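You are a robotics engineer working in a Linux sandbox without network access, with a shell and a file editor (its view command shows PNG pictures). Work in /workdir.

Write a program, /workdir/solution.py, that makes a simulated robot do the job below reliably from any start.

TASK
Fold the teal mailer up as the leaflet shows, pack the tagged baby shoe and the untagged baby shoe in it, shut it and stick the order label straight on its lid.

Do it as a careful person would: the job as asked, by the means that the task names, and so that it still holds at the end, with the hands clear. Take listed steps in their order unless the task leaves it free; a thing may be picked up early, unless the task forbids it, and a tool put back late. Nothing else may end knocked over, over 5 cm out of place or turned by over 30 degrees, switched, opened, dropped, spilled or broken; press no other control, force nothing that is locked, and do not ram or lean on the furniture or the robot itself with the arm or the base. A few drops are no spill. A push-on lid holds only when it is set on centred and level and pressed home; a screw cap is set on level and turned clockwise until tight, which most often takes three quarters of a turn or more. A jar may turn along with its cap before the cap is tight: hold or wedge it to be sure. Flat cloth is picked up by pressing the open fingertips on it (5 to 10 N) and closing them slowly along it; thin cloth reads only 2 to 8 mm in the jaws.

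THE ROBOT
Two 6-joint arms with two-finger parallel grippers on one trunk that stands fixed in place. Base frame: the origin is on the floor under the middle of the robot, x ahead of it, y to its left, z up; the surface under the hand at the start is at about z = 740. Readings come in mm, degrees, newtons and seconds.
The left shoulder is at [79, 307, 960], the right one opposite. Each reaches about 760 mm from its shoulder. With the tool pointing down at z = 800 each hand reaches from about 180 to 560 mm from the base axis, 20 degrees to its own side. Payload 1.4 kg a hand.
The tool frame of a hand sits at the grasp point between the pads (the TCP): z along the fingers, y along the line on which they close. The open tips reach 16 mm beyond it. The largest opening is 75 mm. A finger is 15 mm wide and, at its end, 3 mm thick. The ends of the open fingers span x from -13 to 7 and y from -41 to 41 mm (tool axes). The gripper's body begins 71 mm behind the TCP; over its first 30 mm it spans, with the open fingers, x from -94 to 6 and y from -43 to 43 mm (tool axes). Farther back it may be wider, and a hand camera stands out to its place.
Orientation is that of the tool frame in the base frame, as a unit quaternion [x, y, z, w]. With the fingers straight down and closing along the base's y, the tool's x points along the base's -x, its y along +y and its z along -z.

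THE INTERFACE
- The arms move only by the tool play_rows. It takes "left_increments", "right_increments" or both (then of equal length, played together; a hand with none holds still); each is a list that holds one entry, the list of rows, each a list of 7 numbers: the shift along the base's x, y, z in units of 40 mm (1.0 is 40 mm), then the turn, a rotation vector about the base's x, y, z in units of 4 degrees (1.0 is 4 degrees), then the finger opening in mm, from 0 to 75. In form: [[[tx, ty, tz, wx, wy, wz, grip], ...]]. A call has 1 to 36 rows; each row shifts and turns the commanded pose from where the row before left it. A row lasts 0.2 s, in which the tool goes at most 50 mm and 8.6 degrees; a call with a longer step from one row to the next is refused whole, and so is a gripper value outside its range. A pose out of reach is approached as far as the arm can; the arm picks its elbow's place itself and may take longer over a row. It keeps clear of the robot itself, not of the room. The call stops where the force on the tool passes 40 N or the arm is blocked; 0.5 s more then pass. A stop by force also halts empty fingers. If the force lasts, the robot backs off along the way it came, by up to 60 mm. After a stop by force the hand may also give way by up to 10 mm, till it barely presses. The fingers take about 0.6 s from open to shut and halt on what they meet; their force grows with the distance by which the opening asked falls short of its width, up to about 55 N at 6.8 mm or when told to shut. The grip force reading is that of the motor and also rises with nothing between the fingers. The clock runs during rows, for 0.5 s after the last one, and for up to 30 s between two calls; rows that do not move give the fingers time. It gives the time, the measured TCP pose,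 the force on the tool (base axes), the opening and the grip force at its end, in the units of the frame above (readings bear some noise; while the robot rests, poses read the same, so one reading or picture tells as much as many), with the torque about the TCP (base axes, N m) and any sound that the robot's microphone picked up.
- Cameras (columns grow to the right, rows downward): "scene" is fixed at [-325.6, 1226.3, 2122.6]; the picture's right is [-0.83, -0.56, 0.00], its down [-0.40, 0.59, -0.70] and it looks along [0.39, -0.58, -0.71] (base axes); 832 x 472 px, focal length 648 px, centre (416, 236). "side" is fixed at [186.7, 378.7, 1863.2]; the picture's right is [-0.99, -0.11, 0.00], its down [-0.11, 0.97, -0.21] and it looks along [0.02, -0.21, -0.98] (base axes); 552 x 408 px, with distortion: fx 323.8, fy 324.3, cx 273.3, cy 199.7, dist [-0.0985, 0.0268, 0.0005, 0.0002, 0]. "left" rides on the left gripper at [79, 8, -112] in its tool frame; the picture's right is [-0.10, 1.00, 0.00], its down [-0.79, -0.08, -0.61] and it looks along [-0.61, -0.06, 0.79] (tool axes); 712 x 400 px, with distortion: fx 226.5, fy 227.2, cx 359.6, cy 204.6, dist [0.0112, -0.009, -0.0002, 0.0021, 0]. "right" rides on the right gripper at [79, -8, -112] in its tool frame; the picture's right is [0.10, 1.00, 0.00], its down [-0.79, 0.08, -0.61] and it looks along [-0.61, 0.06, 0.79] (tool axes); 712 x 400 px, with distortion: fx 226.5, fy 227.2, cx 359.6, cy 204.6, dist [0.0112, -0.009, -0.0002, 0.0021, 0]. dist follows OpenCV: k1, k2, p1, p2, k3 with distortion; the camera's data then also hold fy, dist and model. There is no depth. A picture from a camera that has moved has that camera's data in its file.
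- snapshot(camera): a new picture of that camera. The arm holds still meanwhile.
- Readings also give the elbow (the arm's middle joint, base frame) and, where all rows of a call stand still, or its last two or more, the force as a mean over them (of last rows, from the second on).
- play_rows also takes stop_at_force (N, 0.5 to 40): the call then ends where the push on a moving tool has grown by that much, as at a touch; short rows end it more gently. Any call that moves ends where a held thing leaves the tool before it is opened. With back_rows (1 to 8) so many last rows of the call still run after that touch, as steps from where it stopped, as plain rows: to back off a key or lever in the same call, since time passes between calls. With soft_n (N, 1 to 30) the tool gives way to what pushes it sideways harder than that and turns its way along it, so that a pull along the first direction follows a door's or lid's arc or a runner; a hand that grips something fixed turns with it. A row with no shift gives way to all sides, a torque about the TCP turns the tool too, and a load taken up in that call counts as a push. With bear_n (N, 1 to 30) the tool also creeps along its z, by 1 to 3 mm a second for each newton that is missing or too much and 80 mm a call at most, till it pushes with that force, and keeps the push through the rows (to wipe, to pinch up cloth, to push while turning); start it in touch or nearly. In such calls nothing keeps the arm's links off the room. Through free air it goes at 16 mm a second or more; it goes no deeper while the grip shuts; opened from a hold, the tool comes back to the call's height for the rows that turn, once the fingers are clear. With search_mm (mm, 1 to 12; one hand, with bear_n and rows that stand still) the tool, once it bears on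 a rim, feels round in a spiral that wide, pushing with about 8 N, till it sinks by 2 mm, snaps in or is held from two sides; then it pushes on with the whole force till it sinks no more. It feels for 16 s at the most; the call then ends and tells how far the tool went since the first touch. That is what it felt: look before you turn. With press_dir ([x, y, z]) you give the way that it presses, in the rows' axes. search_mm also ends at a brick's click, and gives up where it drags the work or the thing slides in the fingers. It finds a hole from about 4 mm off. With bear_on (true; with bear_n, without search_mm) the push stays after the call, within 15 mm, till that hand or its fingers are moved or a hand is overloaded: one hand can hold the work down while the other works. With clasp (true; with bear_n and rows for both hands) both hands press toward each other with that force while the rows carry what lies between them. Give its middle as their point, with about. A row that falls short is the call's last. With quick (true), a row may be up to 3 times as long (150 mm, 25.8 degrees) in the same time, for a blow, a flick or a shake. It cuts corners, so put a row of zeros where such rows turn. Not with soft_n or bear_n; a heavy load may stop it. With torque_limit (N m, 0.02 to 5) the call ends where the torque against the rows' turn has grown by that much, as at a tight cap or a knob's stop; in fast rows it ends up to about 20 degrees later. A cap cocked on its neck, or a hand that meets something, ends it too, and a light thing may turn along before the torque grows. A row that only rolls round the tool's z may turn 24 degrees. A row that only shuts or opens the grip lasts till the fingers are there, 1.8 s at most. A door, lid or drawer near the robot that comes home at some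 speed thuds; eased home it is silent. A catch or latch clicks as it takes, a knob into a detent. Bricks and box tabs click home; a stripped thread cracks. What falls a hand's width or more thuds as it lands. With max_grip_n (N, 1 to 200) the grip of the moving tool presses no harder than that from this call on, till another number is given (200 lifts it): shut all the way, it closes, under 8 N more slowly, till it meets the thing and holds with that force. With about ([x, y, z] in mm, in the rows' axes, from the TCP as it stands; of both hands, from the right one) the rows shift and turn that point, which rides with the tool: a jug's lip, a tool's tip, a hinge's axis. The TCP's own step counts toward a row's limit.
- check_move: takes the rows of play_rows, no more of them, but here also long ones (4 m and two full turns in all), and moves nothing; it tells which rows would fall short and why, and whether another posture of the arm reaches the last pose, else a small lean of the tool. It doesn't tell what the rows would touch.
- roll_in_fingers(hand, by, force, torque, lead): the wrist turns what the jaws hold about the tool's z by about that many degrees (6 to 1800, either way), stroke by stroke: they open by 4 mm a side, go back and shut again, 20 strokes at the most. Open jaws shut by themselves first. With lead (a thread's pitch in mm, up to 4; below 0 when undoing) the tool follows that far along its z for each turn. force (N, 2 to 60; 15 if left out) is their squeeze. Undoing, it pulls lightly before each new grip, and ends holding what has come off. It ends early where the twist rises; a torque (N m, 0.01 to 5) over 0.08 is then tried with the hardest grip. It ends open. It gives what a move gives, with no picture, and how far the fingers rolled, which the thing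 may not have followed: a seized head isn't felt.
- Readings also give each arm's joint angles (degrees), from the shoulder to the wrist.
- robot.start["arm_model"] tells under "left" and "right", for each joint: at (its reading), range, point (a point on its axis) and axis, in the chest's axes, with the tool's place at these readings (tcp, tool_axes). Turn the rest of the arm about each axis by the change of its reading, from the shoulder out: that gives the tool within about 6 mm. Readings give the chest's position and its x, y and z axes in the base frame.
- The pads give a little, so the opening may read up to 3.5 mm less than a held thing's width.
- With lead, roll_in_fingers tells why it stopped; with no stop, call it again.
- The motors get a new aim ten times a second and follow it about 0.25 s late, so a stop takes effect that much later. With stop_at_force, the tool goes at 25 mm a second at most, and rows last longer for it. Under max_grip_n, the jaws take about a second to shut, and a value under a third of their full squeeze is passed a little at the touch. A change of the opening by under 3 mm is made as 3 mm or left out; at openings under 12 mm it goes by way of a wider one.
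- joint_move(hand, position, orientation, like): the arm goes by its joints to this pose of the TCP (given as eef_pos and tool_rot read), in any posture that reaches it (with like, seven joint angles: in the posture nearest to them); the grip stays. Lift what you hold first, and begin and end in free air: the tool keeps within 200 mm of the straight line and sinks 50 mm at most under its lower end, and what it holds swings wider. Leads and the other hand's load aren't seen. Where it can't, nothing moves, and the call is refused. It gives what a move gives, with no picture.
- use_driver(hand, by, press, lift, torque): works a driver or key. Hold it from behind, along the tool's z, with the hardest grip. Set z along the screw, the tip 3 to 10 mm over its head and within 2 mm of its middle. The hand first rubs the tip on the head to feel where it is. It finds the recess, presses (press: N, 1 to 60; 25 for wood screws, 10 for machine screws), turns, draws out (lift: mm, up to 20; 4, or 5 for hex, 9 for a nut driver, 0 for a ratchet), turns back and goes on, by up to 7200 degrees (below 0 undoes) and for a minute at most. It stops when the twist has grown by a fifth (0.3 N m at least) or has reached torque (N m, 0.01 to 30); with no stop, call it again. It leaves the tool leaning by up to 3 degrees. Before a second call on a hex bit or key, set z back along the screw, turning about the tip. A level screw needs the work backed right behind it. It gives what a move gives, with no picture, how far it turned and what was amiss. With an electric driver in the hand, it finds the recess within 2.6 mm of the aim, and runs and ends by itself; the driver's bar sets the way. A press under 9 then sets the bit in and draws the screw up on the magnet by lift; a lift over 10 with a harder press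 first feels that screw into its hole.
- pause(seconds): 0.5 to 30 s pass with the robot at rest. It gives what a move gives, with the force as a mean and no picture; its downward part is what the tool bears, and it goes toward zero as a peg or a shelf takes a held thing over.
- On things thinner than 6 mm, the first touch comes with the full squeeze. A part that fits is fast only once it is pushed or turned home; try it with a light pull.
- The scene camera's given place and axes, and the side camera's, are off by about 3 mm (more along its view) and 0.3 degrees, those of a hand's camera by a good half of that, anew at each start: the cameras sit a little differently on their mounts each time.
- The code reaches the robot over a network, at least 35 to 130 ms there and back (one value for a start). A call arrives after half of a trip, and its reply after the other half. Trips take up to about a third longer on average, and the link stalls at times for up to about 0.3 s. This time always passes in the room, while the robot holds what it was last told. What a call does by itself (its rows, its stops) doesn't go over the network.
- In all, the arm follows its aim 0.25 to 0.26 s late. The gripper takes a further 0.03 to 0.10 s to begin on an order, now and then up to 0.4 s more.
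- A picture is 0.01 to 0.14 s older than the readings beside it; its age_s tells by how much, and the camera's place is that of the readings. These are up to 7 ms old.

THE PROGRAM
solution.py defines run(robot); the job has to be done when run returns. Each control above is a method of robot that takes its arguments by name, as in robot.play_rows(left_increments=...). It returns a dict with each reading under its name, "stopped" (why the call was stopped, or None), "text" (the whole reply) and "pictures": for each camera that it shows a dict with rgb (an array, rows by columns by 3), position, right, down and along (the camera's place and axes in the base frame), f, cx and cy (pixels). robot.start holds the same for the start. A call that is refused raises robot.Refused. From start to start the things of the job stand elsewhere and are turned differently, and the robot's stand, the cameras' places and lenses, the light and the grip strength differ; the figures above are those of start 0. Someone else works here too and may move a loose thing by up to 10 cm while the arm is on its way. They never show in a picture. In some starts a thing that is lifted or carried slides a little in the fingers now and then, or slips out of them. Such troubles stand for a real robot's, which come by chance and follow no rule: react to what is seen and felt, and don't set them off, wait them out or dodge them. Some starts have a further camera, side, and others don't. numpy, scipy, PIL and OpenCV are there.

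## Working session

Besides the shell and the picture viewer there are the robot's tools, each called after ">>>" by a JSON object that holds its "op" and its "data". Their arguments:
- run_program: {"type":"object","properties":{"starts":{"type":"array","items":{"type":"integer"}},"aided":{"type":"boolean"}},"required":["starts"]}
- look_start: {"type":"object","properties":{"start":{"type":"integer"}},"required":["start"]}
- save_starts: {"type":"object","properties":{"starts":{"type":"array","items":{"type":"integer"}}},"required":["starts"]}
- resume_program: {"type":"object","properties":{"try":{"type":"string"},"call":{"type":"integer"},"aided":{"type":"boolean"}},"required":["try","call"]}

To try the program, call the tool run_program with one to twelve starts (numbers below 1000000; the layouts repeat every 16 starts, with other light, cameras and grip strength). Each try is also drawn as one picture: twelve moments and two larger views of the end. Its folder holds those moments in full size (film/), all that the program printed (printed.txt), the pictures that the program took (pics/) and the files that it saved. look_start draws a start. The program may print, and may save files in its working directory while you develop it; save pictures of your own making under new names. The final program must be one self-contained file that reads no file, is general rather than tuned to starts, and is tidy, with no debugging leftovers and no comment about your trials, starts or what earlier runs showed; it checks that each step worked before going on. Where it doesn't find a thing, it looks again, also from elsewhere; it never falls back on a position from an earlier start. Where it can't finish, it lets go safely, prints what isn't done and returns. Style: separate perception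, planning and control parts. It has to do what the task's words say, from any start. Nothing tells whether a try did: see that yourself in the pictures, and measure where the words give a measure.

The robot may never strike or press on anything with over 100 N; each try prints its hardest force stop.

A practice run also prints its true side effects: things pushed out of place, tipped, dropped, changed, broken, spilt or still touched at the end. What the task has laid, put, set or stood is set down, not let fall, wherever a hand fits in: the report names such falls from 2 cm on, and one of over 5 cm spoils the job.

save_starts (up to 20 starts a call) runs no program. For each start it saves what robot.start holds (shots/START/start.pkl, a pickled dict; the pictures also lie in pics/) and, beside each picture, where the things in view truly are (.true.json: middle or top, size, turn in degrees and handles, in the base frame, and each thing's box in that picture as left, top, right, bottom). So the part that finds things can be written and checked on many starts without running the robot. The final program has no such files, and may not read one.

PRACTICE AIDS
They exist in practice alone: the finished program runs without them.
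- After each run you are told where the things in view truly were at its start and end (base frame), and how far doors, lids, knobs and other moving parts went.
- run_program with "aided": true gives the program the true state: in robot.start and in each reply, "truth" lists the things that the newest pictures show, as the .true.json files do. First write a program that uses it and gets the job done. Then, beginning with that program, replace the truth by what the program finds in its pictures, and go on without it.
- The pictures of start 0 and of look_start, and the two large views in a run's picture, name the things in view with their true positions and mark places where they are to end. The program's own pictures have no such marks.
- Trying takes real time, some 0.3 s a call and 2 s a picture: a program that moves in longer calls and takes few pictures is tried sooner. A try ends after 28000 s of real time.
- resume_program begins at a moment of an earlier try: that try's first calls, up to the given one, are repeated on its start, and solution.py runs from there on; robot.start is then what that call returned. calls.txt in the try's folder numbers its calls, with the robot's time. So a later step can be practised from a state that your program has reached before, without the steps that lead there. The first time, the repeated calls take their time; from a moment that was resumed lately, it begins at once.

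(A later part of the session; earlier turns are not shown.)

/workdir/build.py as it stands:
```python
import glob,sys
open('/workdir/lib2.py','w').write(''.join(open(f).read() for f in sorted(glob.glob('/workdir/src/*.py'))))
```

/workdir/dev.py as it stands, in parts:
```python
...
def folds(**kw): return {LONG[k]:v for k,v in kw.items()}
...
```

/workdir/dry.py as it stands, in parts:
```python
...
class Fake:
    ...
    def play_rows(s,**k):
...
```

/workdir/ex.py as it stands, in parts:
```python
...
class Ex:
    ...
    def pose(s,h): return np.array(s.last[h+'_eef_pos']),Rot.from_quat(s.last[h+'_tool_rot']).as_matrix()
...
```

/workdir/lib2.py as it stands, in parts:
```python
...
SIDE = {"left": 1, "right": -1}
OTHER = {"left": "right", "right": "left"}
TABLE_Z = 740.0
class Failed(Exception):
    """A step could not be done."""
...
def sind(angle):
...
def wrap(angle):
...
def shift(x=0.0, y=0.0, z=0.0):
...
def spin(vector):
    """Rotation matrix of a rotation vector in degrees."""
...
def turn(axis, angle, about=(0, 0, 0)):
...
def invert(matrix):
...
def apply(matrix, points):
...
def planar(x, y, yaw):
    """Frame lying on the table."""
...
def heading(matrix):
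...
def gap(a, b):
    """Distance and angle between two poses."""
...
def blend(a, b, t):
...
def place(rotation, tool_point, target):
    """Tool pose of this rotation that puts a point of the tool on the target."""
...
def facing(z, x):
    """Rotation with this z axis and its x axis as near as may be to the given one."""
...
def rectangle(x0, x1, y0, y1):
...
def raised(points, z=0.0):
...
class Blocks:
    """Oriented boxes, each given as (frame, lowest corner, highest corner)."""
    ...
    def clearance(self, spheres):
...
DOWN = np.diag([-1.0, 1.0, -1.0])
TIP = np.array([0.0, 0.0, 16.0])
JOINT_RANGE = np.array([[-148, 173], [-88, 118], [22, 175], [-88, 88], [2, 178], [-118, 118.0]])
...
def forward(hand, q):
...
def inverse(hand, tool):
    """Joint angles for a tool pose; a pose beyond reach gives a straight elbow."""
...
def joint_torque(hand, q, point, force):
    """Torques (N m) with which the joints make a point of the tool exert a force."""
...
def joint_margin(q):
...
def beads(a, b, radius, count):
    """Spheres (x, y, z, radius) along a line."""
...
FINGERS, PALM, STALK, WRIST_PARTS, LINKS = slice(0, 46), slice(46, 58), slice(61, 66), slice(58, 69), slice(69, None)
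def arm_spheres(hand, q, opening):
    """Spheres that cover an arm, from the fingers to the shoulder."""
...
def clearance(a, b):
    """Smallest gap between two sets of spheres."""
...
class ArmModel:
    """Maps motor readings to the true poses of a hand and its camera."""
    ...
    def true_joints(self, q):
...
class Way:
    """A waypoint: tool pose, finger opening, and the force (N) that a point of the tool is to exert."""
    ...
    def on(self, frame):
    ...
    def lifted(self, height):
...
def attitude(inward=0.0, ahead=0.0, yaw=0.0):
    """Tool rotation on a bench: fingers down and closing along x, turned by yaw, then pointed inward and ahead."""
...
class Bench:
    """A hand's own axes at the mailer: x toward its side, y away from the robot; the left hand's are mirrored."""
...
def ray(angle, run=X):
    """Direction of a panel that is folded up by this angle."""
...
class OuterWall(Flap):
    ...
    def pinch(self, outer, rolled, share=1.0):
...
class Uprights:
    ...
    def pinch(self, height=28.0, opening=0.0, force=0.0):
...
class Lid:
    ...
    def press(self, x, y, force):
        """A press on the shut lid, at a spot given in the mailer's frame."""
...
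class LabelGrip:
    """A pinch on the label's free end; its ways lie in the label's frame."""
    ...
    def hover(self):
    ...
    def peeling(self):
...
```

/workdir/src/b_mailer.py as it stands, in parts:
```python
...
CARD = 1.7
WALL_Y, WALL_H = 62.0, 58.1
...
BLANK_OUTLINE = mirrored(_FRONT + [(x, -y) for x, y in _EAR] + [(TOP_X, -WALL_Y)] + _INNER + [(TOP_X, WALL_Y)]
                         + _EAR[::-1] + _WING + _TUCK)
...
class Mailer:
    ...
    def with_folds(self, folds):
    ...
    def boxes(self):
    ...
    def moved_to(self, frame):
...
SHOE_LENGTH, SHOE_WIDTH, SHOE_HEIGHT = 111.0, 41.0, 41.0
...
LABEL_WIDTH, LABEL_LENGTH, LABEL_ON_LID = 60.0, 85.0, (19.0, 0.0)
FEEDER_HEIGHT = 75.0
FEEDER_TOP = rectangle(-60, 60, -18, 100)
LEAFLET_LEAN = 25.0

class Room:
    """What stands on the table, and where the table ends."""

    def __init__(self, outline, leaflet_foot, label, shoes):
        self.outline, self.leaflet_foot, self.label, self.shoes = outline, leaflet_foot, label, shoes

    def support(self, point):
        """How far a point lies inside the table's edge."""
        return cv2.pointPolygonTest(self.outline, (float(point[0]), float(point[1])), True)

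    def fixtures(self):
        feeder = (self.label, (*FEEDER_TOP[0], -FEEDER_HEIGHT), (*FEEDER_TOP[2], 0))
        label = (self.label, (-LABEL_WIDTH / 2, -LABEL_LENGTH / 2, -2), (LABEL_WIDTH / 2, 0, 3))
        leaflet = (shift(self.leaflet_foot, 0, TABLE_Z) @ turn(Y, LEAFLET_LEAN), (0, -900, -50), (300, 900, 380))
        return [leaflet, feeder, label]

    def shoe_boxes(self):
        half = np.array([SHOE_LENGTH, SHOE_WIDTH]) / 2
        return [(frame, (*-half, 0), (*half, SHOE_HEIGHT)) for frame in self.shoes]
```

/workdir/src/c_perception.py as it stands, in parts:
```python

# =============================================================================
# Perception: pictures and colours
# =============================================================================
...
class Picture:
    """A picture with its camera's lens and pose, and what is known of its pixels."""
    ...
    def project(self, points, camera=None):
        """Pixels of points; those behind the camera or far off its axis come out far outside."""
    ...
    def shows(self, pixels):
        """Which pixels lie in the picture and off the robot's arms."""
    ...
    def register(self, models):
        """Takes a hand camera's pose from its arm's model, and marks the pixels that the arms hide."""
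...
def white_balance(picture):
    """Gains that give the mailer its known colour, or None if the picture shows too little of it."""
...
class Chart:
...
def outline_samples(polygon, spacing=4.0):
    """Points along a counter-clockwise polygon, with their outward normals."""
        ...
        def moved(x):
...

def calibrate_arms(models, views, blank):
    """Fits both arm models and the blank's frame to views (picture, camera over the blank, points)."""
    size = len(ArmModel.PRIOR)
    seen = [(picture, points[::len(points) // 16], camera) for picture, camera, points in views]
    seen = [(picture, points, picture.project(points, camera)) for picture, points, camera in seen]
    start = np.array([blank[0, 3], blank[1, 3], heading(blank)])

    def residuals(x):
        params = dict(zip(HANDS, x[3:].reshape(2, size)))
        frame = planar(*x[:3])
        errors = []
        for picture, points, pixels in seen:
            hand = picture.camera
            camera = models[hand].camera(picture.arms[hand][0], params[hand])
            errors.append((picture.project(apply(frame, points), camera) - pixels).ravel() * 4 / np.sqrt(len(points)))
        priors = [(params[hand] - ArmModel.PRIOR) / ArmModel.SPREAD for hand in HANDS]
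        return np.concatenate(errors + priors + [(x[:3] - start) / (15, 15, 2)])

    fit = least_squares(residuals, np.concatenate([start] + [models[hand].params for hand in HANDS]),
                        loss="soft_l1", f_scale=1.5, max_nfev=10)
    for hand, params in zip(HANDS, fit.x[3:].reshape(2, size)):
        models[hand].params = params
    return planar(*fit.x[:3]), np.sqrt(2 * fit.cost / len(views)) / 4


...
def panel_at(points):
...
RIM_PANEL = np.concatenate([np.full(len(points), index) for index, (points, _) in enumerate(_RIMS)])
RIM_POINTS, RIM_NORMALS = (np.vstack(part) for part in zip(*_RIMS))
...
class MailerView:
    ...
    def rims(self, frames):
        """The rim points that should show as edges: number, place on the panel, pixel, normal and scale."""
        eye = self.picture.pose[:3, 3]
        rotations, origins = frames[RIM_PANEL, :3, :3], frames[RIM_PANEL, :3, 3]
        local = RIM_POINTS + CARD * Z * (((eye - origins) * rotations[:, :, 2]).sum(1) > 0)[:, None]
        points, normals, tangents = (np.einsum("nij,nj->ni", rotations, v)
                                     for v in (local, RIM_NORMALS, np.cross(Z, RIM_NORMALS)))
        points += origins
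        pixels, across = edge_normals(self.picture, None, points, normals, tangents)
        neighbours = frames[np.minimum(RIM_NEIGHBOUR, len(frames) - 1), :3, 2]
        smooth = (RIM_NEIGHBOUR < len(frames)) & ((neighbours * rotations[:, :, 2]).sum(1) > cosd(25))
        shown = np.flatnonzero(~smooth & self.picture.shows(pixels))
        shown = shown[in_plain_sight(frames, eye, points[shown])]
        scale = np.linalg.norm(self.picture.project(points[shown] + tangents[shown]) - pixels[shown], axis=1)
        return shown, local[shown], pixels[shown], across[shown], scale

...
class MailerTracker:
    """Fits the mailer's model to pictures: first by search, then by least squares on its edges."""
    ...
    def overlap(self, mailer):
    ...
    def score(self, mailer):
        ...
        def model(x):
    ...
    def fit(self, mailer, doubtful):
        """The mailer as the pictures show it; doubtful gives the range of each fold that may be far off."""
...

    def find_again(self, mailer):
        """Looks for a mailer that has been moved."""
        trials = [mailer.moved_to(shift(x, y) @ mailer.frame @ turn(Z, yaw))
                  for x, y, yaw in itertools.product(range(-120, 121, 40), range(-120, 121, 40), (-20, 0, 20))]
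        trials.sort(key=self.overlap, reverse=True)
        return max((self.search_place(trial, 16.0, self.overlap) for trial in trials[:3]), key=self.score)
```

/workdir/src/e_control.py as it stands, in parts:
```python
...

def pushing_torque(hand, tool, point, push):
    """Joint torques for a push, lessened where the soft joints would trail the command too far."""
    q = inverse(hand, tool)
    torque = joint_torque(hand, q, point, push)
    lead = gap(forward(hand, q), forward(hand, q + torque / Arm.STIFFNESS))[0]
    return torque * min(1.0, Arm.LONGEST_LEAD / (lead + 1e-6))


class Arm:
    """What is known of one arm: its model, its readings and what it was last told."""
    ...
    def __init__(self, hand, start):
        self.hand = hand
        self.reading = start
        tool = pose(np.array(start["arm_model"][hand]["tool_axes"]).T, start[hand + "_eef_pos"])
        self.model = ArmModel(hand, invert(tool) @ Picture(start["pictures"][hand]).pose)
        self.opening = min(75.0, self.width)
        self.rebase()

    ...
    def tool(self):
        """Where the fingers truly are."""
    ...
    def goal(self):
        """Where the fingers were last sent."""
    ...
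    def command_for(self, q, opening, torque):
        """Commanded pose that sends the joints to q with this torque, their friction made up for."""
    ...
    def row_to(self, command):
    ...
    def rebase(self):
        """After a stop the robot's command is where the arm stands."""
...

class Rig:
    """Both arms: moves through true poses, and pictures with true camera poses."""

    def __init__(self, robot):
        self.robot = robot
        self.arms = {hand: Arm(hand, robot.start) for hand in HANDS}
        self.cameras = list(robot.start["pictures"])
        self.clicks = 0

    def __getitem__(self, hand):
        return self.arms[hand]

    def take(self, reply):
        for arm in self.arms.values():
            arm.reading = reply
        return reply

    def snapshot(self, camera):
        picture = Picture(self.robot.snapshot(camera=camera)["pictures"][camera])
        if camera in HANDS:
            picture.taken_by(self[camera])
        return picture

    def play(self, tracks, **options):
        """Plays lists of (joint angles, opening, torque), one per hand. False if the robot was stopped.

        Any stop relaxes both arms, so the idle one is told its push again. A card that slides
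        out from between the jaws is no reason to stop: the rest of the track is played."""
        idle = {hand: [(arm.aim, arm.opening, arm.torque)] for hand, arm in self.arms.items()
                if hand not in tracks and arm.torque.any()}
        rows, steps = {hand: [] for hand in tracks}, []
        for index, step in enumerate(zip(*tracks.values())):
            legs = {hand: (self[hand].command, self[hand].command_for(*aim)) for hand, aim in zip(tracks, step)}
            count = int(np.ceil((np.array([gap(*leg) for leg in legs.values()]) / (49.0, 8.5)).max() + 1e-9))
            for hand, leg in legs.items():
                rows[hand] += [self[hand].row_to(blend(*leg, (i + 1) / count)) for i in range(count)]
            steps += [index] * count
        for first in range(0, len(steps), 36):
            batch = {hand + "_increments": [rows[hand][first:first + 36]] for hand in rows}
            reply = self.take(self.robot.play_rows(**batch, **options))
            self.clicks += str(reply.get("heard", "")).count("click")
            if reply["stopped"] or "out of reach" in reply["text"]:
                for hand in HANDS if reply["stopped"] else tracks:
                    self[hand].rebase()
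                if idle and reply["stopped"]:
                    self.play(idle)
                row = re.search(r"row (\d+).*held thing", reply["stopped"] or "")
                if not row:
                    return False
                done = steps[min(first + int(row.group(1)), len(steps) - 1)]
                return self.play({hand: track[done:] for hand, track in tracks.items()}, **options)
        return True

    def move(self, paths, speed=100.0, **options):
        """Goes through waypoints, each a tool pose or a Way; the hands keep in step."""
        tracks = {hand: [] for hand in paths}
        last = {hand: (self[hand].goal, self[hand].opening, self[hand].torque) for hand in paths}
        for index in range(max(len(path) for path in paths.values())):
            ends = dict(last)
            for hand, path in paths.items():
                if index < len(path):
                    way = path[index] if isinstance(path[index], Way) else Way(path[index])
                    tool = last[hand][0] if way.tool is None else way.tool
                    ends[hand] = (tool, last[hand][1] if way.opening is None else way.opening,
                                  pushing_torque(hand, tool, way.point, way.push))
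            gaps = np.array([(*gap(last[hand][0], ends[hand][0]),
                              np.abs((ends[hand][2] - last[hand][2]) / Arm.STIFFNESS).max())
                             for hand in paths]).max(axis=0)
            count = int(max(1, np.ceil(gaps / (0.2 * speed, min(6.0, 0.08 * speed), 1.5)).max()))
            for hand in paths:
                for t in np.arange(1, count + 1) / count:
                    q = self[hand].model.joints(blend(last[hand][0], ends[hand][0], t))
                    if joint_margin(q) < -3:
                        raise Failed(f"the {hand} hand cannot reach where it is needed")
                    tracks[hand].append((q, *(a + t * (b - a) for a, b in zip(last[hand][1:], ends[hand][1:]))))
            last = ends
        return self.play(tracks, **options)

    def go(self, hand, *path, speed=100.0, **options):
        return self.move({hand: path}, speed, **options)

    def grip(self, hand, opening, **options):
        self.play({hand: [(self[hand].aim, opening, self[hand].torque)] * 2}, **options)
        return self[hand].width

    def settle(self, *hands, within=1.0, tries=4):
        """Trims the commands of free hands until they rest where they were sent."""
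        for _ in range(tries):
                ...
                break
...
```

```bash
cd /workdir && cat > src/d_routes.py <<'E'


# =============================================================================
# Planning: where to work, and how to get there
# =============================================================================

TRUNK = (np.eye(4), (-400, -700, 600), (110, 700, 905))
TABLE = (np.eye(4), (0, -2000, 500), (2000, 2000, TABLE_Z))
FACING_AWAY = -90.0


def shortfall(value, wanted):
    """Penalty for a value that falls short."""
    return np.maximum(0.0, wanted - value) ** 2 / 10


def spheres_at(hand, way):
    return arm_spheres(hand, inverse(hand, way.tool), way.opening)


def strain(model, way, obstacles):
    """Penalty of a waypoint for joints near their limits and for a hand near the table or obstacles."""
    q = inverse(model.hand, way.tool)
    margin = joint_margin(q - model.params[:6])
    spheres = arm_spheres(model.hand, q, way.opening)[:LINKS.start]
    body = spheres[PALM.start:]
    return (shortfall(margin, 14) + 100 * (margin < 1) + shortfall(obstacles.clearance(spheres), 25)
            + 3 * shortfall((body[:, 2] - body[:, 3]).min() - TABLE_Z, 10))


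def spread_out(points, count):
    """Numbers of so many points, picked to lie far from each other."""
    distances = np.linalg.norm(points - points.mean(0), axis=1)
    picked = []
    for _ in range(min(count, len(points))):
        picked.append(int(distances.argmax()))
        distances = np.linalg.norm(points[:, None] - points[picked], axis=2).min(1)
    return picked


def rest_way(hand):
    """Where a hand waits, out of the other's way and looking down on its side of the table."""
    return Way(place(spin(Z * -SIDE[hand] * 10) @ DOWN, TIP, (290, SIDE[hand] * 380, TABLE_Z + 195)), 75)


def outward_way(hand, x=400.0):
    """A hand's camera looks out over its own side of the table."""
    return Way(place(spin(Z * SIDE[hand] * 60) @ DOWN, TIP, (x, SIDE[hand] * 230, TABLE_Z + 180)), 75)


def plan_travel(model, start, goal, obstacles, other_arm, load):
    """Steps (joint angles, opening) from one waypoint to another, and the least gap to the other arm."""
    low, high = JOINT_RANGE.T + [[3], [-3]]

    def rise(way, height):
        lift = max(0.0, TABLE_Z + height - apply(way.tool, TIP)[2])
        steps = np.linspace(0, lift, int(np.ceil(lift / 22)) + 1)
        return [(np.clip(model.joints(way.lifted(step).tool), low, high), way.opening) for step in steps]

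    def swing(a, b):
        count = int(max(np.abs(a - b).max() / 4, gap(forward(model.hand, a), forward(model.hand, b))[0] / 22)) + 1
        return [(q, goal.opening) for q in np.linspace(a, b, count + 1)[1:]]

    def gaps(q, opening):
        q = model.true_joints(q)
        spheres = np.vstack([arm_spheres(model.hand, q, opening),
                             np.c_[apply(forward(model.hand, q), load[:, :3]), load[:, 3]]])
        return obstacles.clearance(spheres), clearance(spheres, other_arm)

    best = (np.inf,)
    rest = model.joints(rest_way(model.hand).tool)
    for by_rest, height in itertools.product((False, True), (0, 60, 100, 140, 180, 220)):
        up, down = rise(start, height), rise(goal, height)[::-1]
        stops = [up[-1][0]] + [rest] * by_rest + [down[0][0]]
        across = [step for a, b in zip(stops, stops[1:]) for step in swing(a, b)]
        hurry = 2.0 * (len(up) + len(down)) + len(across)
        if hurry < best[0]:
            found = np.array([gaps(*step) for step in up[1:] + across + down[1:]])
            cost = hurry + shortfall(found.min(1), 30).sum()
            if cost < best[0]:
                best = (cost, up + up[-1:] + across[1::2] + down[:1] + down, found[:, 1].min())
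    return best[1:]


def calibration_ways(model, picture, blank, obstacles, heights, count, posture):
    """Places, far apart in joint space, from which a hand's camera sees much of the blank."""
    outline = apply(blank, outline_samples(BLANK_OUTLINE, 30.0)[0])
    middle = planar(*apply(blank, 60 * Y)[:2], FACING_AWAY)
    ways, joints, seen = [], [], []
    for inward, ahead, yaw, *target in itertools.product((0, 25, 48), (-6, 10, 25), (-25, 15, 55, 95),
                                                         (-40, 70, 180, 290), (-90, 0, 70), heights):
        way = Bench(model.hand).way(attitude(inward, ahead, yaw), TIP, target, 75).on(middle)
        q = inverse(model.hand, way.tool)
        if joint_margin(q) > 10 and obstacles.clearance(arm_spheres(model.hand, q, 75)) > 30:
            ways.append(way)
            joints.append(q)
            seen.append(picture.shows(picture.project(outline, way.tool @ model.mount)).mean())
    good = np.flatnonzero(seen >= min(0.6, np.percentile(seen, 75)))
    left = list(good[spread_out(np.array(joints)[good] * (1.5, 1.5, 1, 1, 1, 0.6), count)])
    ordered = []
    while left:
        left.sort(key=lambda index: -np.abs(joints[index] - posture).max())
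        posture = joints[left[-1]]
        ordered.append(ways[left.pop()])
    return ordered


def rim_of(mailer):
    """Points all over the mailer's rims, in its own frame."""
    frames = mailer.moved_to(np.eye(4)).frames()[RIM_PANEL[::5]]
    return np.einsum("nij,nj->ni", frames[:, :3, :3], RIM_POINTS[::5]) + frames[:, :3, 3]


class Stance:
    """The best place for the mailer, near a given heading, for the hands to make some moves at it."""

    def __init__(self, moves, mailer, yaw, room, models, edges=(), extra_ways=()):
        self.yaw, self.room, self.models, self.edges = yaw, room, models, edges
        self.obstacles, self.rim = Blocks(room.fixtures() + [TRUNK]), rim_of(mailer)
        holders = [move.holder for move in moves if move.holder]
        self.spots = [holder.spot for holder in holders] + [np.zeros(3)]
        ways = [(move.hand, way) for move in moves for way in move.ways()] + list(extra_ways)
        ways += [(holder.hand, holder.landing[-1]) for holder in holders]
        features = [np.r_[1e4 * SIDE[hand], way.tool[:3, 3], 150 * way.tool[:3, :3].ravel()] for hand, way in ways]
        self.ways = [ways[index] for index in spread_out(np.array(features), 26)]
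        self.frame = self.search()
        self.least = self.cost(self.frame)

    def cost(self, frame, bound=np.inf):
        cost = (wrap(heading(frame) - self.yaw) ** 2 / 40
                + 2 * shortfall(self.obstacles.distance(apply(frame, self.rim)).min(), 30)
                + sum(shortfall(self.room.support(apply(frame, spot)), 45) for spot in self.spots)
                + sum(3 * shortfall(abs(self.room.support(apply(frame, edge)) - 3), 24) for edge in self.edges))
        for hand, way in self.ways:
            if cost < bound:
                cost += strain(self.models[hand], way.on(frame), self.obstacles)
        return cost

    def search(self):
        best = (np.inf, None)

        def consider(x, y, yaw):
            pull = np.hypot(x - 380, y) / 60
            return min(best, (pull + self.cost(planar(x, y, yaw), best[0] - pull), (x, y, yaw)))

        for x, y in sorted(itertools.product(range(300, 501, 40), range(-160, 241, 40)), key=lambda p: abs(p[1])):
            best = consider(x, y, self.yaw)
        for step in (20, 20, 10, 10, 5):
            for move in np.vstack([np.eye(3), -np.eye(3)]) * (step, step, step / 3):
                best = consider(*(best[1] + move))
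        return planar(*best[1])

    def room_needed(self):
        """Spheres that cover the hands at their work."""
        return np.vstack([spheres_at(hand, way.on(self.frame))[:LINKS.start] for hand, way in self.ways])


def along(frames, spacing):
    """Frames on a route, with a turn of one degree counted as two millimetres."""
    return [blend(a, b, t) for a, b in zip(frames, frames[1:])
            for t in np.linspace(0, 1, int(np.dot(gap(a, b), (1, 2)) / spacing) + 2)[1:]]


def plan_route(mailer, goal, room):
    """Frames through which the mailer slides to a goal, clear of the fixtures and of the table's edge."""
    obstacles, rim = Blocks(room.fixtures() + [TRUNK]), rim_of(mailer)

    def cost(route):
        return 3 * len(route) + sum(1.2 + shortfall(obstacles.distance(apply(frame, rim)).min(), 35) / 2
                                    + shortfall(room.support(apply(frame, 20 * Y)), 70) / 2
                                    for frame in along(route, 25))

    direct = [mailer.frame, goal]
    middle = blend(*direct, 0.5)[:3, 3]
    return min([direct] + [[mailer.frame, pose(blend(*direct, t)[:3, :3], middle + (x, y, 0)), goal]
                           for x, y, t in itertools.product((-70, 0, 70), range(-140, 141, 70), (0, 0.5, 1))], key=cost)


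def room_on_route(mailer, route):
    """Spheres that cover the mailer on a route."""
    points = np.vstack([apply(frame, rim_of(mailer)) for frame in route[:1] + along(route, 30)])
    return np.c_[points, np.full(len(points), 15.0)]


class Stroke:
    """Both hands press on the flat blank and slide it along; the ways lie in the base frame."""

    FORCE, SPAN = 8.0, 105.0

    def __init__(self, start, goal, centre):
        self.start, self.goal = start, goal
        across = blend(start, goal, 0.5)[1, :3]
        self.spots = {hand: (*centre, CARD) + SIDE[hand] * self.SPAN * across for hand in HANDS}

    def spot(self, hand, t):
        return apply(blend(self.start, self.goal, t), self.spots[hand])

    def way(self, hand, t, down=0.0, drag=0.0):
        rotation = spin(X * -SIDE[hand] * 20) @ spin(Y * -10) @ spin(Z * -SIDE[hand] * 20) @ DOWN
        onward = self.spot(hand, t + 0.01) - self.spot(hand, t)
        push = drag * onward / (np.linalg.norm(onward) + 0.1) - down * Z
        return Way(place(rotation, TIP, self.spot(hand, t)), 0, push)

    def landing(self, hand):
        return [self.way(hand, 0).lifted(4)] + [self.way(hand, 0, force) for force in (1, 3, self.FORCE)]

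    def sliding(self, hand):
        return [self.way(hand, t, self.FORCE, 0.6 * self.FORCE) for t in np.linspace(0, 1, 7)]


def plan_stroke(route, room, models):
    """A stroke over the first part of a route."""
    distance, angle = gap(*route[:2])
    share = 1 / np.ceil(max(distance / 220, angle / 52, 1e-3))
    obstacles = Blocks(room.fixtures() + [TRUNK])

    def cost(stroke):
        return sum(strain(models[hand], stroke.way(hand, t), obstacles)
                   + shortfall(room.support(stroke.spot(hand, t)), 40)
                   + np.abs(stroke.spots[hand] - 40 * Y).max() / 20
                   + 100 * (panel_at(stroke.spots[hand] + raised(rectangle(-12, 12, -12, 12))) == 255).sum()
                   for hand in HANDS for t in (0, 0.5, 1))

    return min((Stroke(route[0], blend(*route[:2], share), centre)
                for centre in itertools.product((-70, -35, 0, 35, 70), (-30, 10, 50, 90))), key=cost)


def plan_carry(mailer, route, room, models):
    """The hand, and its pinch on the front wall in the mailer's frame, that can draw the mailer along a route."""
    obstacles, frames = Blocks(room.fixtures() + [TRUNK]), route[:1] + along(route, 90)
    lean = 90 - mailer.folds["front"]
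    options = []
    for hand, side, tilt, x in itertools.product(HANDS, (1, -1), (-15, 0, 20, 35), (-25, 25)):
        rotation = facing(ray(0.6 * lean - 90, Y), side * X) @ spin(Y * -tilt)
        way = Way(pose(rotation, (x, -WALL_Y - 40 * sind(lean), 40)), 36)
        cost = abs(tilt - 15) / 20 + sum(strain(models[hand], way.on(frame), obstacles) for frame in frames)
        options.append((cost, hand, way))
    return min(options, key=lambda option: option[0])[1:]


class ShoeGrip:
    """A grip across a shoe's middle, pitched along the shoe; a skew or a roll helps where reach is short."""

    HEIGHT, OPENING = 20.0, 72.0

    def __init__(self, hand, turned, pitch, skew, roll):
        self.hand = hand
        self.holding = spin(Y * -pitch) @ DOWN
        self.taking = spin(Z * (turned + skew)) @ spin(X * roll) @ self.holding
        self.awkwardness = abs(pitch - 10) / 10 + abs(skew) / 3 + abs(roll) / 1.5

    def take(self, shoe):
        return Way(place(self.taking, TIP, self.HEIGHT * Z), self.OPENING).on(shoe)

    def put(self, spot):
        return Way(place(self.holding, TIP, (self.HEIGHT + 1) * Z), 0).on(spot)

    def load(self):
        """Spheres that cover the held shoe, in the tool's frame."""
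        ends = np.array([[-36, 0, 0], [36, 0, 0]]) @ self.holding + TIP
        return beads(*ends, 22, 4)


def plan_shoe_grip(shoe, spots, obstacles, models):
    """The best grip on a shoe that is to go to a spot, given for each hand that may do it."""
    def cost(grip):
        ways = [grip.take(shoe), grip.take(shoe).lifted(70), grip.put(spots[grip.hand])]
        return grip.awkwardness + sum(strain(models[grip.hand], way, obstacles) for way in ways)

    grips = [ShoeGrip(*choice) for choice in
             itertools.product(spots, (0, 180), (-10, 10, 25, 40), (0, -15, 15), (0, -12, 12, -24, 24))]
    best = (np.inf, None)
    for grip in sorted(grips, key=lambda grip: grip.awkwardness):
        if grip.awkwardness < best[0] and cost(grip) < best[0]:
            best = (cost(grip), grip)
    return best[1]


def box_spots(mailer, y):
    """For each hand the frame in which it sets a shoe down in the box."""
    return {hand: mailer.frame @ shift(0, y, 1) @ turn(Z, 90 - 90 * SIDE[hand]) for hand in HANDS}


def plan_parking(shoe, others, needed, room, models):
    """For the hand on its side, a free spot for a shoe that is in the way."""
    hand = "left" if shoe[1, 3] > 0 else "right"
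    obstacles, grip = Blocks(room.fixtures() + [TRUNK] + others), ShoeGrip(hand, 0, 10, 0, 0)

    def cost(spot):
        ends = apply(spot, [(-60, 0, 0), (60, 0, 0)])
        return (shortfall(Blocks([shoe_box(spot)]).clearance(needed), 60) / 2 + gap(spot, shoe)[0] / 40
                + strain(models[hand], grip.take(spot), obstacles) + shortfall(obstacles.distance(ends).min(), 45)
                + sum(shortfall(room.support(end), 40) for end in ends))

    return {hand: min((planar(x, SIDE[hand] * y, SIDE[hand] * yaw) for x, y, yaw
                       in itertools.product(range(260, 581, 40), range(300, 661, 40), (0, 60))), key=cost)}


def plan_label_grips(label, room, models):
    """For each side that the camera may be on, the best pinch on the label, with its penalty."""
    hand = "left" if label[1, 3] > 0 else "right"
    obstacles = Blocks(room.fixtures()[:1] + [TRUNK])

    def cost(grip):
        return abs(grip.skew) / 4 + sum(strain(models[hand], way.on(label), obstacles)
                                        for way in (grip.hover(), grip.pinch(), grip.peeling()[-1]))

    grips = [min((LabelGrip(hand, skew, side) for skew in range(-32, 33, 8)), key=cost) for side in (1, -1)]
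    return [(cost(grip), grip) for grip in grips]
E
python3 - <<'E'
s=open('/workdir/src/b_mailer.py').read()
i=s.index('class Room:')
s=s[:i]+'''def shoe_box(frame):
    half = np.array([SHOE_LENGTH, SHOE_WIDTH]) / 2
    return frame, (*-half, 0), (*half, SHOE_HEIGHT)


class Room:
    """What stands on the table, and where the table ends; until that is seen, anything may stand anywhere."""

    def __init__(self, outline=None, leaflet_foot=640.0, label=None, shoes=()):
        self.outline, self.leaflet_foot, self.label, self.shoes = outline, leaflet_foot, label, list(shoes)

    def support(self, point):
        """How far a point lies inside the table's edge."""
        return cv2.pointPolygonTest(self.outline, (float(point[0]), float(point[1])), True)

    def fixtures(self):
        leaflet = (shift(self.leaflet_foot, 0, TABLE_Z) @ turn(Y, LEAFLET_LEAN), (0, -900, -50), (300, 900, 380))
        if self.label is None:
            return [leaflet, (shift(z=TABLE_Z), (0, -2000, 0), (2000, 2000, FEEDER_HEIGHT + 20))]
        return [leaflet, (self.label, (*FEEDER_TOP[0], -FEEDER_HEIGHT), (*FEEDER_TOP[2], 0)),
                (self.label, (-LABEL_WIDTH / 2, -LABEL_LENGTH / 2, -2), (LABEL_WIDTH / 2, 0, 3))]

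    def shoe_boxes(self, without=None):
        return [shoe_box(frame) for frame in self.shoes if frame is not without]
'''
open('/workdir/src/b_mailer.py','w').write(s)

s=open('/workdir/src/c_perception.py').read()
old=s[s.index('def calibrate_arms('):s.index('# =============================================================================\n# Perception: following')]
s=s.replace(old,'''def calibrate_arms(models, sessions):
    """Fits both arm models to sessions, each a guess of the blank's frame and views (picture, camera, points).

    Gives the frame in the last session and the mean error of its worst view, in pixels."""
    size, first = len(ArmModel.PRIOR), 3 * len(sessions)
    seen = [(index, picture, points[::len(points) // 16], picture.project(points[::len(points) // 16], camera))
            for index, (_, views) in enumerate(sessions) for picture, camera, points in views]
    guesses = np.array([(blank[0, 3], blank[1, 3], heading(blank)) for blank, _ in sessions])

    def errors(x):
        params = dict(zip(HANDS, x[first:].reshape(2, size)))
        frames = [planar(*place) for place in x[:first].reshape(-1, 3)]
        for index, picture, points, pixels in seen:
            camera = models[picture.camera].camera(picture.arms[picture.camera][0], params[picture.camera])
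            yield picture.project(apply(frames[index], points), camera) - pixels

    def residuals(x):
        priors = (x[first:].reshape(2, size) - ArmModel.PRIOR) / ArmModel.SPREAD
        drifts = (x[:first].reshape(-1, 3) - guesses) / (20, 20, 3)
        return np.concatenate([error * 4 / np.sqrt(len(error)) for error in errors(x)] + [priors, drifts], axis=None)

    x = least_squares(residuals, np.concatenate([guesses] + [models[hand].params for hand in HANDS], axis=None),
                      loss="soft_l1", f_scale=1.5, max_nfev=10).x
    for hand, params in zip(HANDS, x[first:].reshape(2, size)):
        models[hand].params = params
    misfits = [np.linalg.norm(error, axis=1).mean() for error in errors(x)]
    return planar(*x[first - 3:first]), max(misfits[-len(sessions[-1][1]):])


''')
open('/workdir/src/c_perception.py','w').write(s)

s=open('/workdir/src/e_control.py').read()
s=s.replace('''invert(tool) @ Picture(start["pictures"][hand]).pose)''','''invert(tool) @ Picture(hand, start["pictures"][hand], {}).pose)''')
old=s[s.index('class Rig:'):]
s=s.replace(old,'''class Rig:
    """Both arms: moves through true poses, and pictures with true camera poses."""

    def __init__(self, robot):
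        self.robot = robot
        self.arms = {hand: Arm(hand, robot.start) for hand in HANDS}
        self.models = {hand: arm.model for hand, arm in self.arms.items()}
        self.gains = {}
        self.clicks = 0

    def __getitem__(self, hand):
        return self.arms[hand]

    def take(self, reply):
        for arm in self.arms.values():
            arm.reading = reply
        self.clicks += str(reply.get("heard", "")).count("click")
        return reply

    def develop(self, camera, reply):
        picture = Picture(camera, reply["pictures"][camera],
                          {hand: (arm.posture(), arm.width) for hand, arm in self.arms.items()})
        picture.register(self.models)
        gain = self.gains[camera] if camera in self.gains else white_balance(picture)
        if gain is not None:
            picture.gain = gain
        return picture

    def snapshot(self, camera):
        return self.develop(camera, self.robot.snapshot(camera=camera))

    def play(self, tracks, **options):
        """Plays lists of (joint angles, opening, torque), one per hand.

        Any stop relaxes both arms, so the idle one is told its push again. A card that slides
        out from between the jaws is no reason to stop: the rest of the track is played."""
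        idle = {hand: [(arm.aim, arm.opening, arm.torque)] for hand, arm in self.arms.items()
                if hand not in tracks and arm.torque.any()}
        rows, steps = {hand: [] for hand in tracks}, []
        for index, step in enumerate(zip(*tracks.values())):
            legs = {hand: (self[hand].command, self[hand].command_for(*aim)) for hand, aim in zip(tracks, step)}
            count = int(np.ceil((np.array([gap(*leg) for leg in legs.values()]) / (49.0, 8.5)).max() + 1e-9))
            for hand, leg in legs.items():
                rows[hand] += [self[hand].row_to(blend(*leg, (i + 1) / count)) for i in range(count)]
            steps += [index] * count
        for first in range(0, len(steps), 36):
            batch = {hand + "_increments": [rows[hand][first:first + 36]] for hand in rows}
            reply = self.take(self.robot.play_rows(**batch, **options))
            if reply["stopped"] or "out of reach" in reply["text"]:
                for hand in HANDS if reply["stopped"] else tracks:
                    self[hand].rebase()
                row = re.search(r"row (\\d+).*held thing", reply["stopped"] or "")
                if not row:
                    raise Failed(f"a move was cut short ({reply['stopped'] or 'out of reach'})")
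                if idle:
                    self.play(idle)
                done = steps[min(first + int(row.group(1)), len(steps) - 1)]
                return self.play({hand: track[done:] for hand, track in tracks.items()}, **options)

    def move(self, legs, **options):
        """Plays legs, each a speed (mm/s) and a list of waypoints for each hand; the hands keep in step."""
        tracks = {hand: [] for hand in legs[0][1]}
        last = {hand: (self[hand].goal, self[hand].opening, self[hand].torque) for hand in tracks}
        for speed, paths in legs:
            for ways in zip(*paths.values()):
                ends = {hand: (way.tool, way.opening, pushing_torque(hand, way)) for hand, way in zip(paths, ways)}
                gaps = np.array([(*gap(last[hand][0], ends[hand][0]),
                                  np.abs((ends[hand][2] - last[hand][2]) / Arm.STIFFNESS).max())
                                 for hand in paths]).max(axis=0)
                count = int(max(1, np.ceil(gaps / (0.2 * speed, min(6.0, 0.08 * speed), 1.5)).max()))
                for hand, t in itertools.product(paths, np.arange(1, count + 1) / count):
                    q = self.models[hand].joints(blend(last[hand][0], ends[hand][0], t))
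                    if joint_margin(q) < -3:
                        raise Failed(f"the {hand} hand cannot reach where it is needed")
                    tracks[hand].append((q, *(a + t * (b - a) for a, b in zip(last[hand][1:], ends[hand][1:]))))
                last = ends
        self.play(tracks, **options)

    def grip(self, hand, opening, rows=3, **options):
        self.play({hand: [(self[hand].aim, opening, self[hand].torque)] * rows}, **options)
        return self[hand].width

    def settle(self, *hands, within=1.5, tries=3):
        """Trims the commands of free hands until they rest where they were sent."""
        for _ in range(tries):
            off = [self[hand] for hand in hands if gap(self[hand].tool, self[hand].goal)[0] > within]
            if not off:
                break
            for arm in off:
                error = arm.aim - arm.posture()[0]
                behind = error * arm.slack > 0
                arm.trim = np.clip(arm.trim + np.where(behind, 0.9, 0.3) * error, -2.0, 2.0)
                arm.slack = np.where(np.abs(error) > 0.12, np.sign(error), arm.slack)
            self.play({arm.hand: [(arm.aim, arm.opening, arm.torque)] for arm in off})


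NO_LOAD = np.zeros((0, 4))


class Worker:
    """The robot together with what it knows of the mailer and the room."""

    def __init__(self, robot):
        self.rig = Rig(robot)
        self.mailer, self.room = None, Room()
        self.presses = {}

    def obstacles(self):
        return Blocks([TABLE, TRUNK] + self.room.fixtures() + self.room.shoe_boxes()
                      + (self.mailer.boxes() if self.mailer else []))

    def here(self, hand):
        return Way(self.rig[hand].goal, self.rig[hand].opening)

    def in_mailer(self, hand):
        """Where a hand truly is, in the mailer's frame."""
        return invert(self.mailer.frame) @ self.rig[hand].tool

    def go(self, hand, *legs, frame=np.eye(4), **options):
        """Follows legs, each a speed and the waypoints, which lie in the given frame."""
        self.rig.move([(speed, {hand: [way.on(frame) for way in ways]}) for speed, *ways in legs], **options)

    def work(self, hand, *legs, **options):
        self.go(hand, *legs, frame=self.mailer.frame, **options)

    def travel(self, hand, way, load=NO_LOAD):
        """Goes to a waypoint through free air; the other hand makes way if it is idle."""
        if self.rig[hand].torque.any():
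            self.go(hand, (100, self.here(hand)), (60, self.here(hand).lifted(12)))
        self.presses.pop(hand, None)
        other = self.rig[OTHER[hand]]

        def plan():
            return plan_travel(self.rig.models[hand], self.here(hand), way, self.obstacles(),
                               spheres_at(other.hand, self.here(other.hand)), load)

        steps, gap_to_other = plan()
        if gap_to_other < 20 and not other.torque.any() and not self.is_resting(other.hand):
            self.rest(other.hand, make_way=False)
            steps, gap_to_other = plan()
        if gap_to_other < -3:
            raise Failed("the arms are in each other's way")
        self.rig.play({hand: [(q, opening, np.zeros(6)) for q, opening in steps]})

    def is_resting(self, hand):
        return gap(self.rig[hand].goal, rest_way(hand).tool)[0] < 30

    def rest(self, hand, make_way=True):
        if self.is_resting(hand):
            return
        if make_way:
            return self.travel(hand, rest_way(hand))
        steps, _ = plan_travel(self.rig.models[hand], self.here(hand), rest_way(hand), self.obstacles(),
                               spheres_at(OTHER[hand], self.here(OTHER[hand])), NO_LOAD)
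        self.rig.play({hand: [(q, opening, np.zeros(6)) for q, opening in steps]})

    def look(self, *hands, doubtful=None):
        """Brings the mailer's model up to date from the hands' cameras; gives how far the mailer had moved."""
        tracker = MailerTracker([self.rig.snapshot(hand) for hand in hands])
        before, doubtful = self.mailer, doubtful or {}
        found = tracker.fit(before, doubtful)
        if not tracker.explains(*found):
            found = max(found, tracker.fit(tracker.find_again(before), doubtful), key=lambda fit: tracker.score(fit[0]))
        if not tracker.explains(*found):
            raise Failed("the mailer does not look as it should")
        self.mailer = found[0]
        return np.dot(gap(before.frame, self.mailer.frame), (1, 2))

    def expect(self, folds):
        self.mailer = self.mailer.with_folds(folds)

    def approach(self, hand, way, holder=None, doubtful=None):
        """Brings a hand to a waypoint at the mailer and the holder down on it, and looks whether it has moved."""
        self.travel(hand, way.on(self.mailer.frame))
        lands = holder is not None and not np.array_equal(self.presses.get(holder.hand), holder.spot)
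        if lands:
            self.travel(holder.hand, holder.hover.on(self.mailer.frame))
        if self.look(hand, *[OTHER[hand]] * lands, doubtful=doubtful) > 25:
            raise Failed("the mailer was not where it had been")
        if lands:
            self.bear_down(holder)
            self.look(hand)

    def bear_down(self, press):
        self.work(press.hand, (100, press.landing[0].lifted(15)), (40, *press.landing))
        self.presses[press.hand] = press.spot

    def let_go(self):
        """Both hands relax, open a little and rise clear."""
        for hand in sorted(HANDS, key=lambda hand: self.rig[hand].torque.any()):
            arm = self.rig[hand]
            try:
                self.rig.play({hand: [(arm.posture()[0], min(75.0, arm.width + 14), np.zeros(6))] * 3}, max_grip_n=200)
                self.rest(hand)
            except Failed as trouble:
                print(f"The {hand} hand could not withdraw: {trouble}.")
        self.presses.clear()
''')
s=s.replace('''def pushing_torque(hand, tool, point, push):''','''def pushing_torque(hand, way):''').replace('''    q = inverse(hand, tool)
    torque = joint_torque(hand, q, point, push)''','''    q = inverse(hand, way.tool)
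    torque = joint_torque(hand, q, way.point, way.push)''')
open('/workdir/src/e_control.py','w').write(s)

s=open('/workdir/src/c_perception.py').read()
s=s.replace('''    def find_again(self, mailer):''','''    def explains(self, mailer, agreeing):
        return agreeing >= 25 and self.overlap(mailer) > 0.7

    def find_again(self, mailer):''')
open('/workdir/src/c_perception.py','w').write(s)
E
python3 build.py; python3 -c "import lib2"; python3 - <<'E'
import glob
print(open(glob.glob('/workdir/runs/070*')[0]+'/calls.txt').read()[:900])
E
grep -n "snapshot" -A3 /workdir/ex.py | head -20
```

```text
1 0.1 s snapshot
2 2.1 s play_rows
3 4.3 s play_rows
4 9.7 s play_rows
5 11.3 s play_rows
6 11.3 s snapshot
7 12.6 s play_rows
8 14.5 s play_rows
9 19.9 s play_rows
10 20.0 s snapshot
11 22.0 s play_rows
12 23.0 s play_rows
13 23.8 s play_rows
14 27.2 s play_rows
15 28.2 s play_rows
16 29.1 s play_rows
17 30.5 s play_rows
18 32.5 s play_rows
19 35.9 s play_rows
20 36.7 s play_rows
21 38.1 s play_rows
22 38.1 s snapshot
23 41.8 s play_rows
24 44.5 s play_rows
25 44.6 s snapshot
26 46.8 s play_rows
27 46.9 s snapshot
28 49.7 s play_rows
29 49.8 s snapshot
30 53.0 s play_rows
31 54.9 s play_rows
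32 56.1 s play_rows
33 58.9 s play_rows
34 61.3 s play_rows
35 63.1 s play_rows
36 63.9 s play_rows
37 66.7 s play_rows
38 67.7 s play_rows
39 71.6 s play_rows
40 72.6 s play_rows
41 74.0 s play_rows
42 76.2 s play_rows
43 79.6 s play_rows
44 80.4 s play_rows
45 80.4 s snapshot
46 82.5 s play_rows
4
22:        r=s.r.snapshot(camera=c)
23-        s.log.append((c,{k:v for k,v in s.last.items() if k!='pictures'},r))
24-        return r
25-def pathok(h,p0,R0,p1,R1):
```

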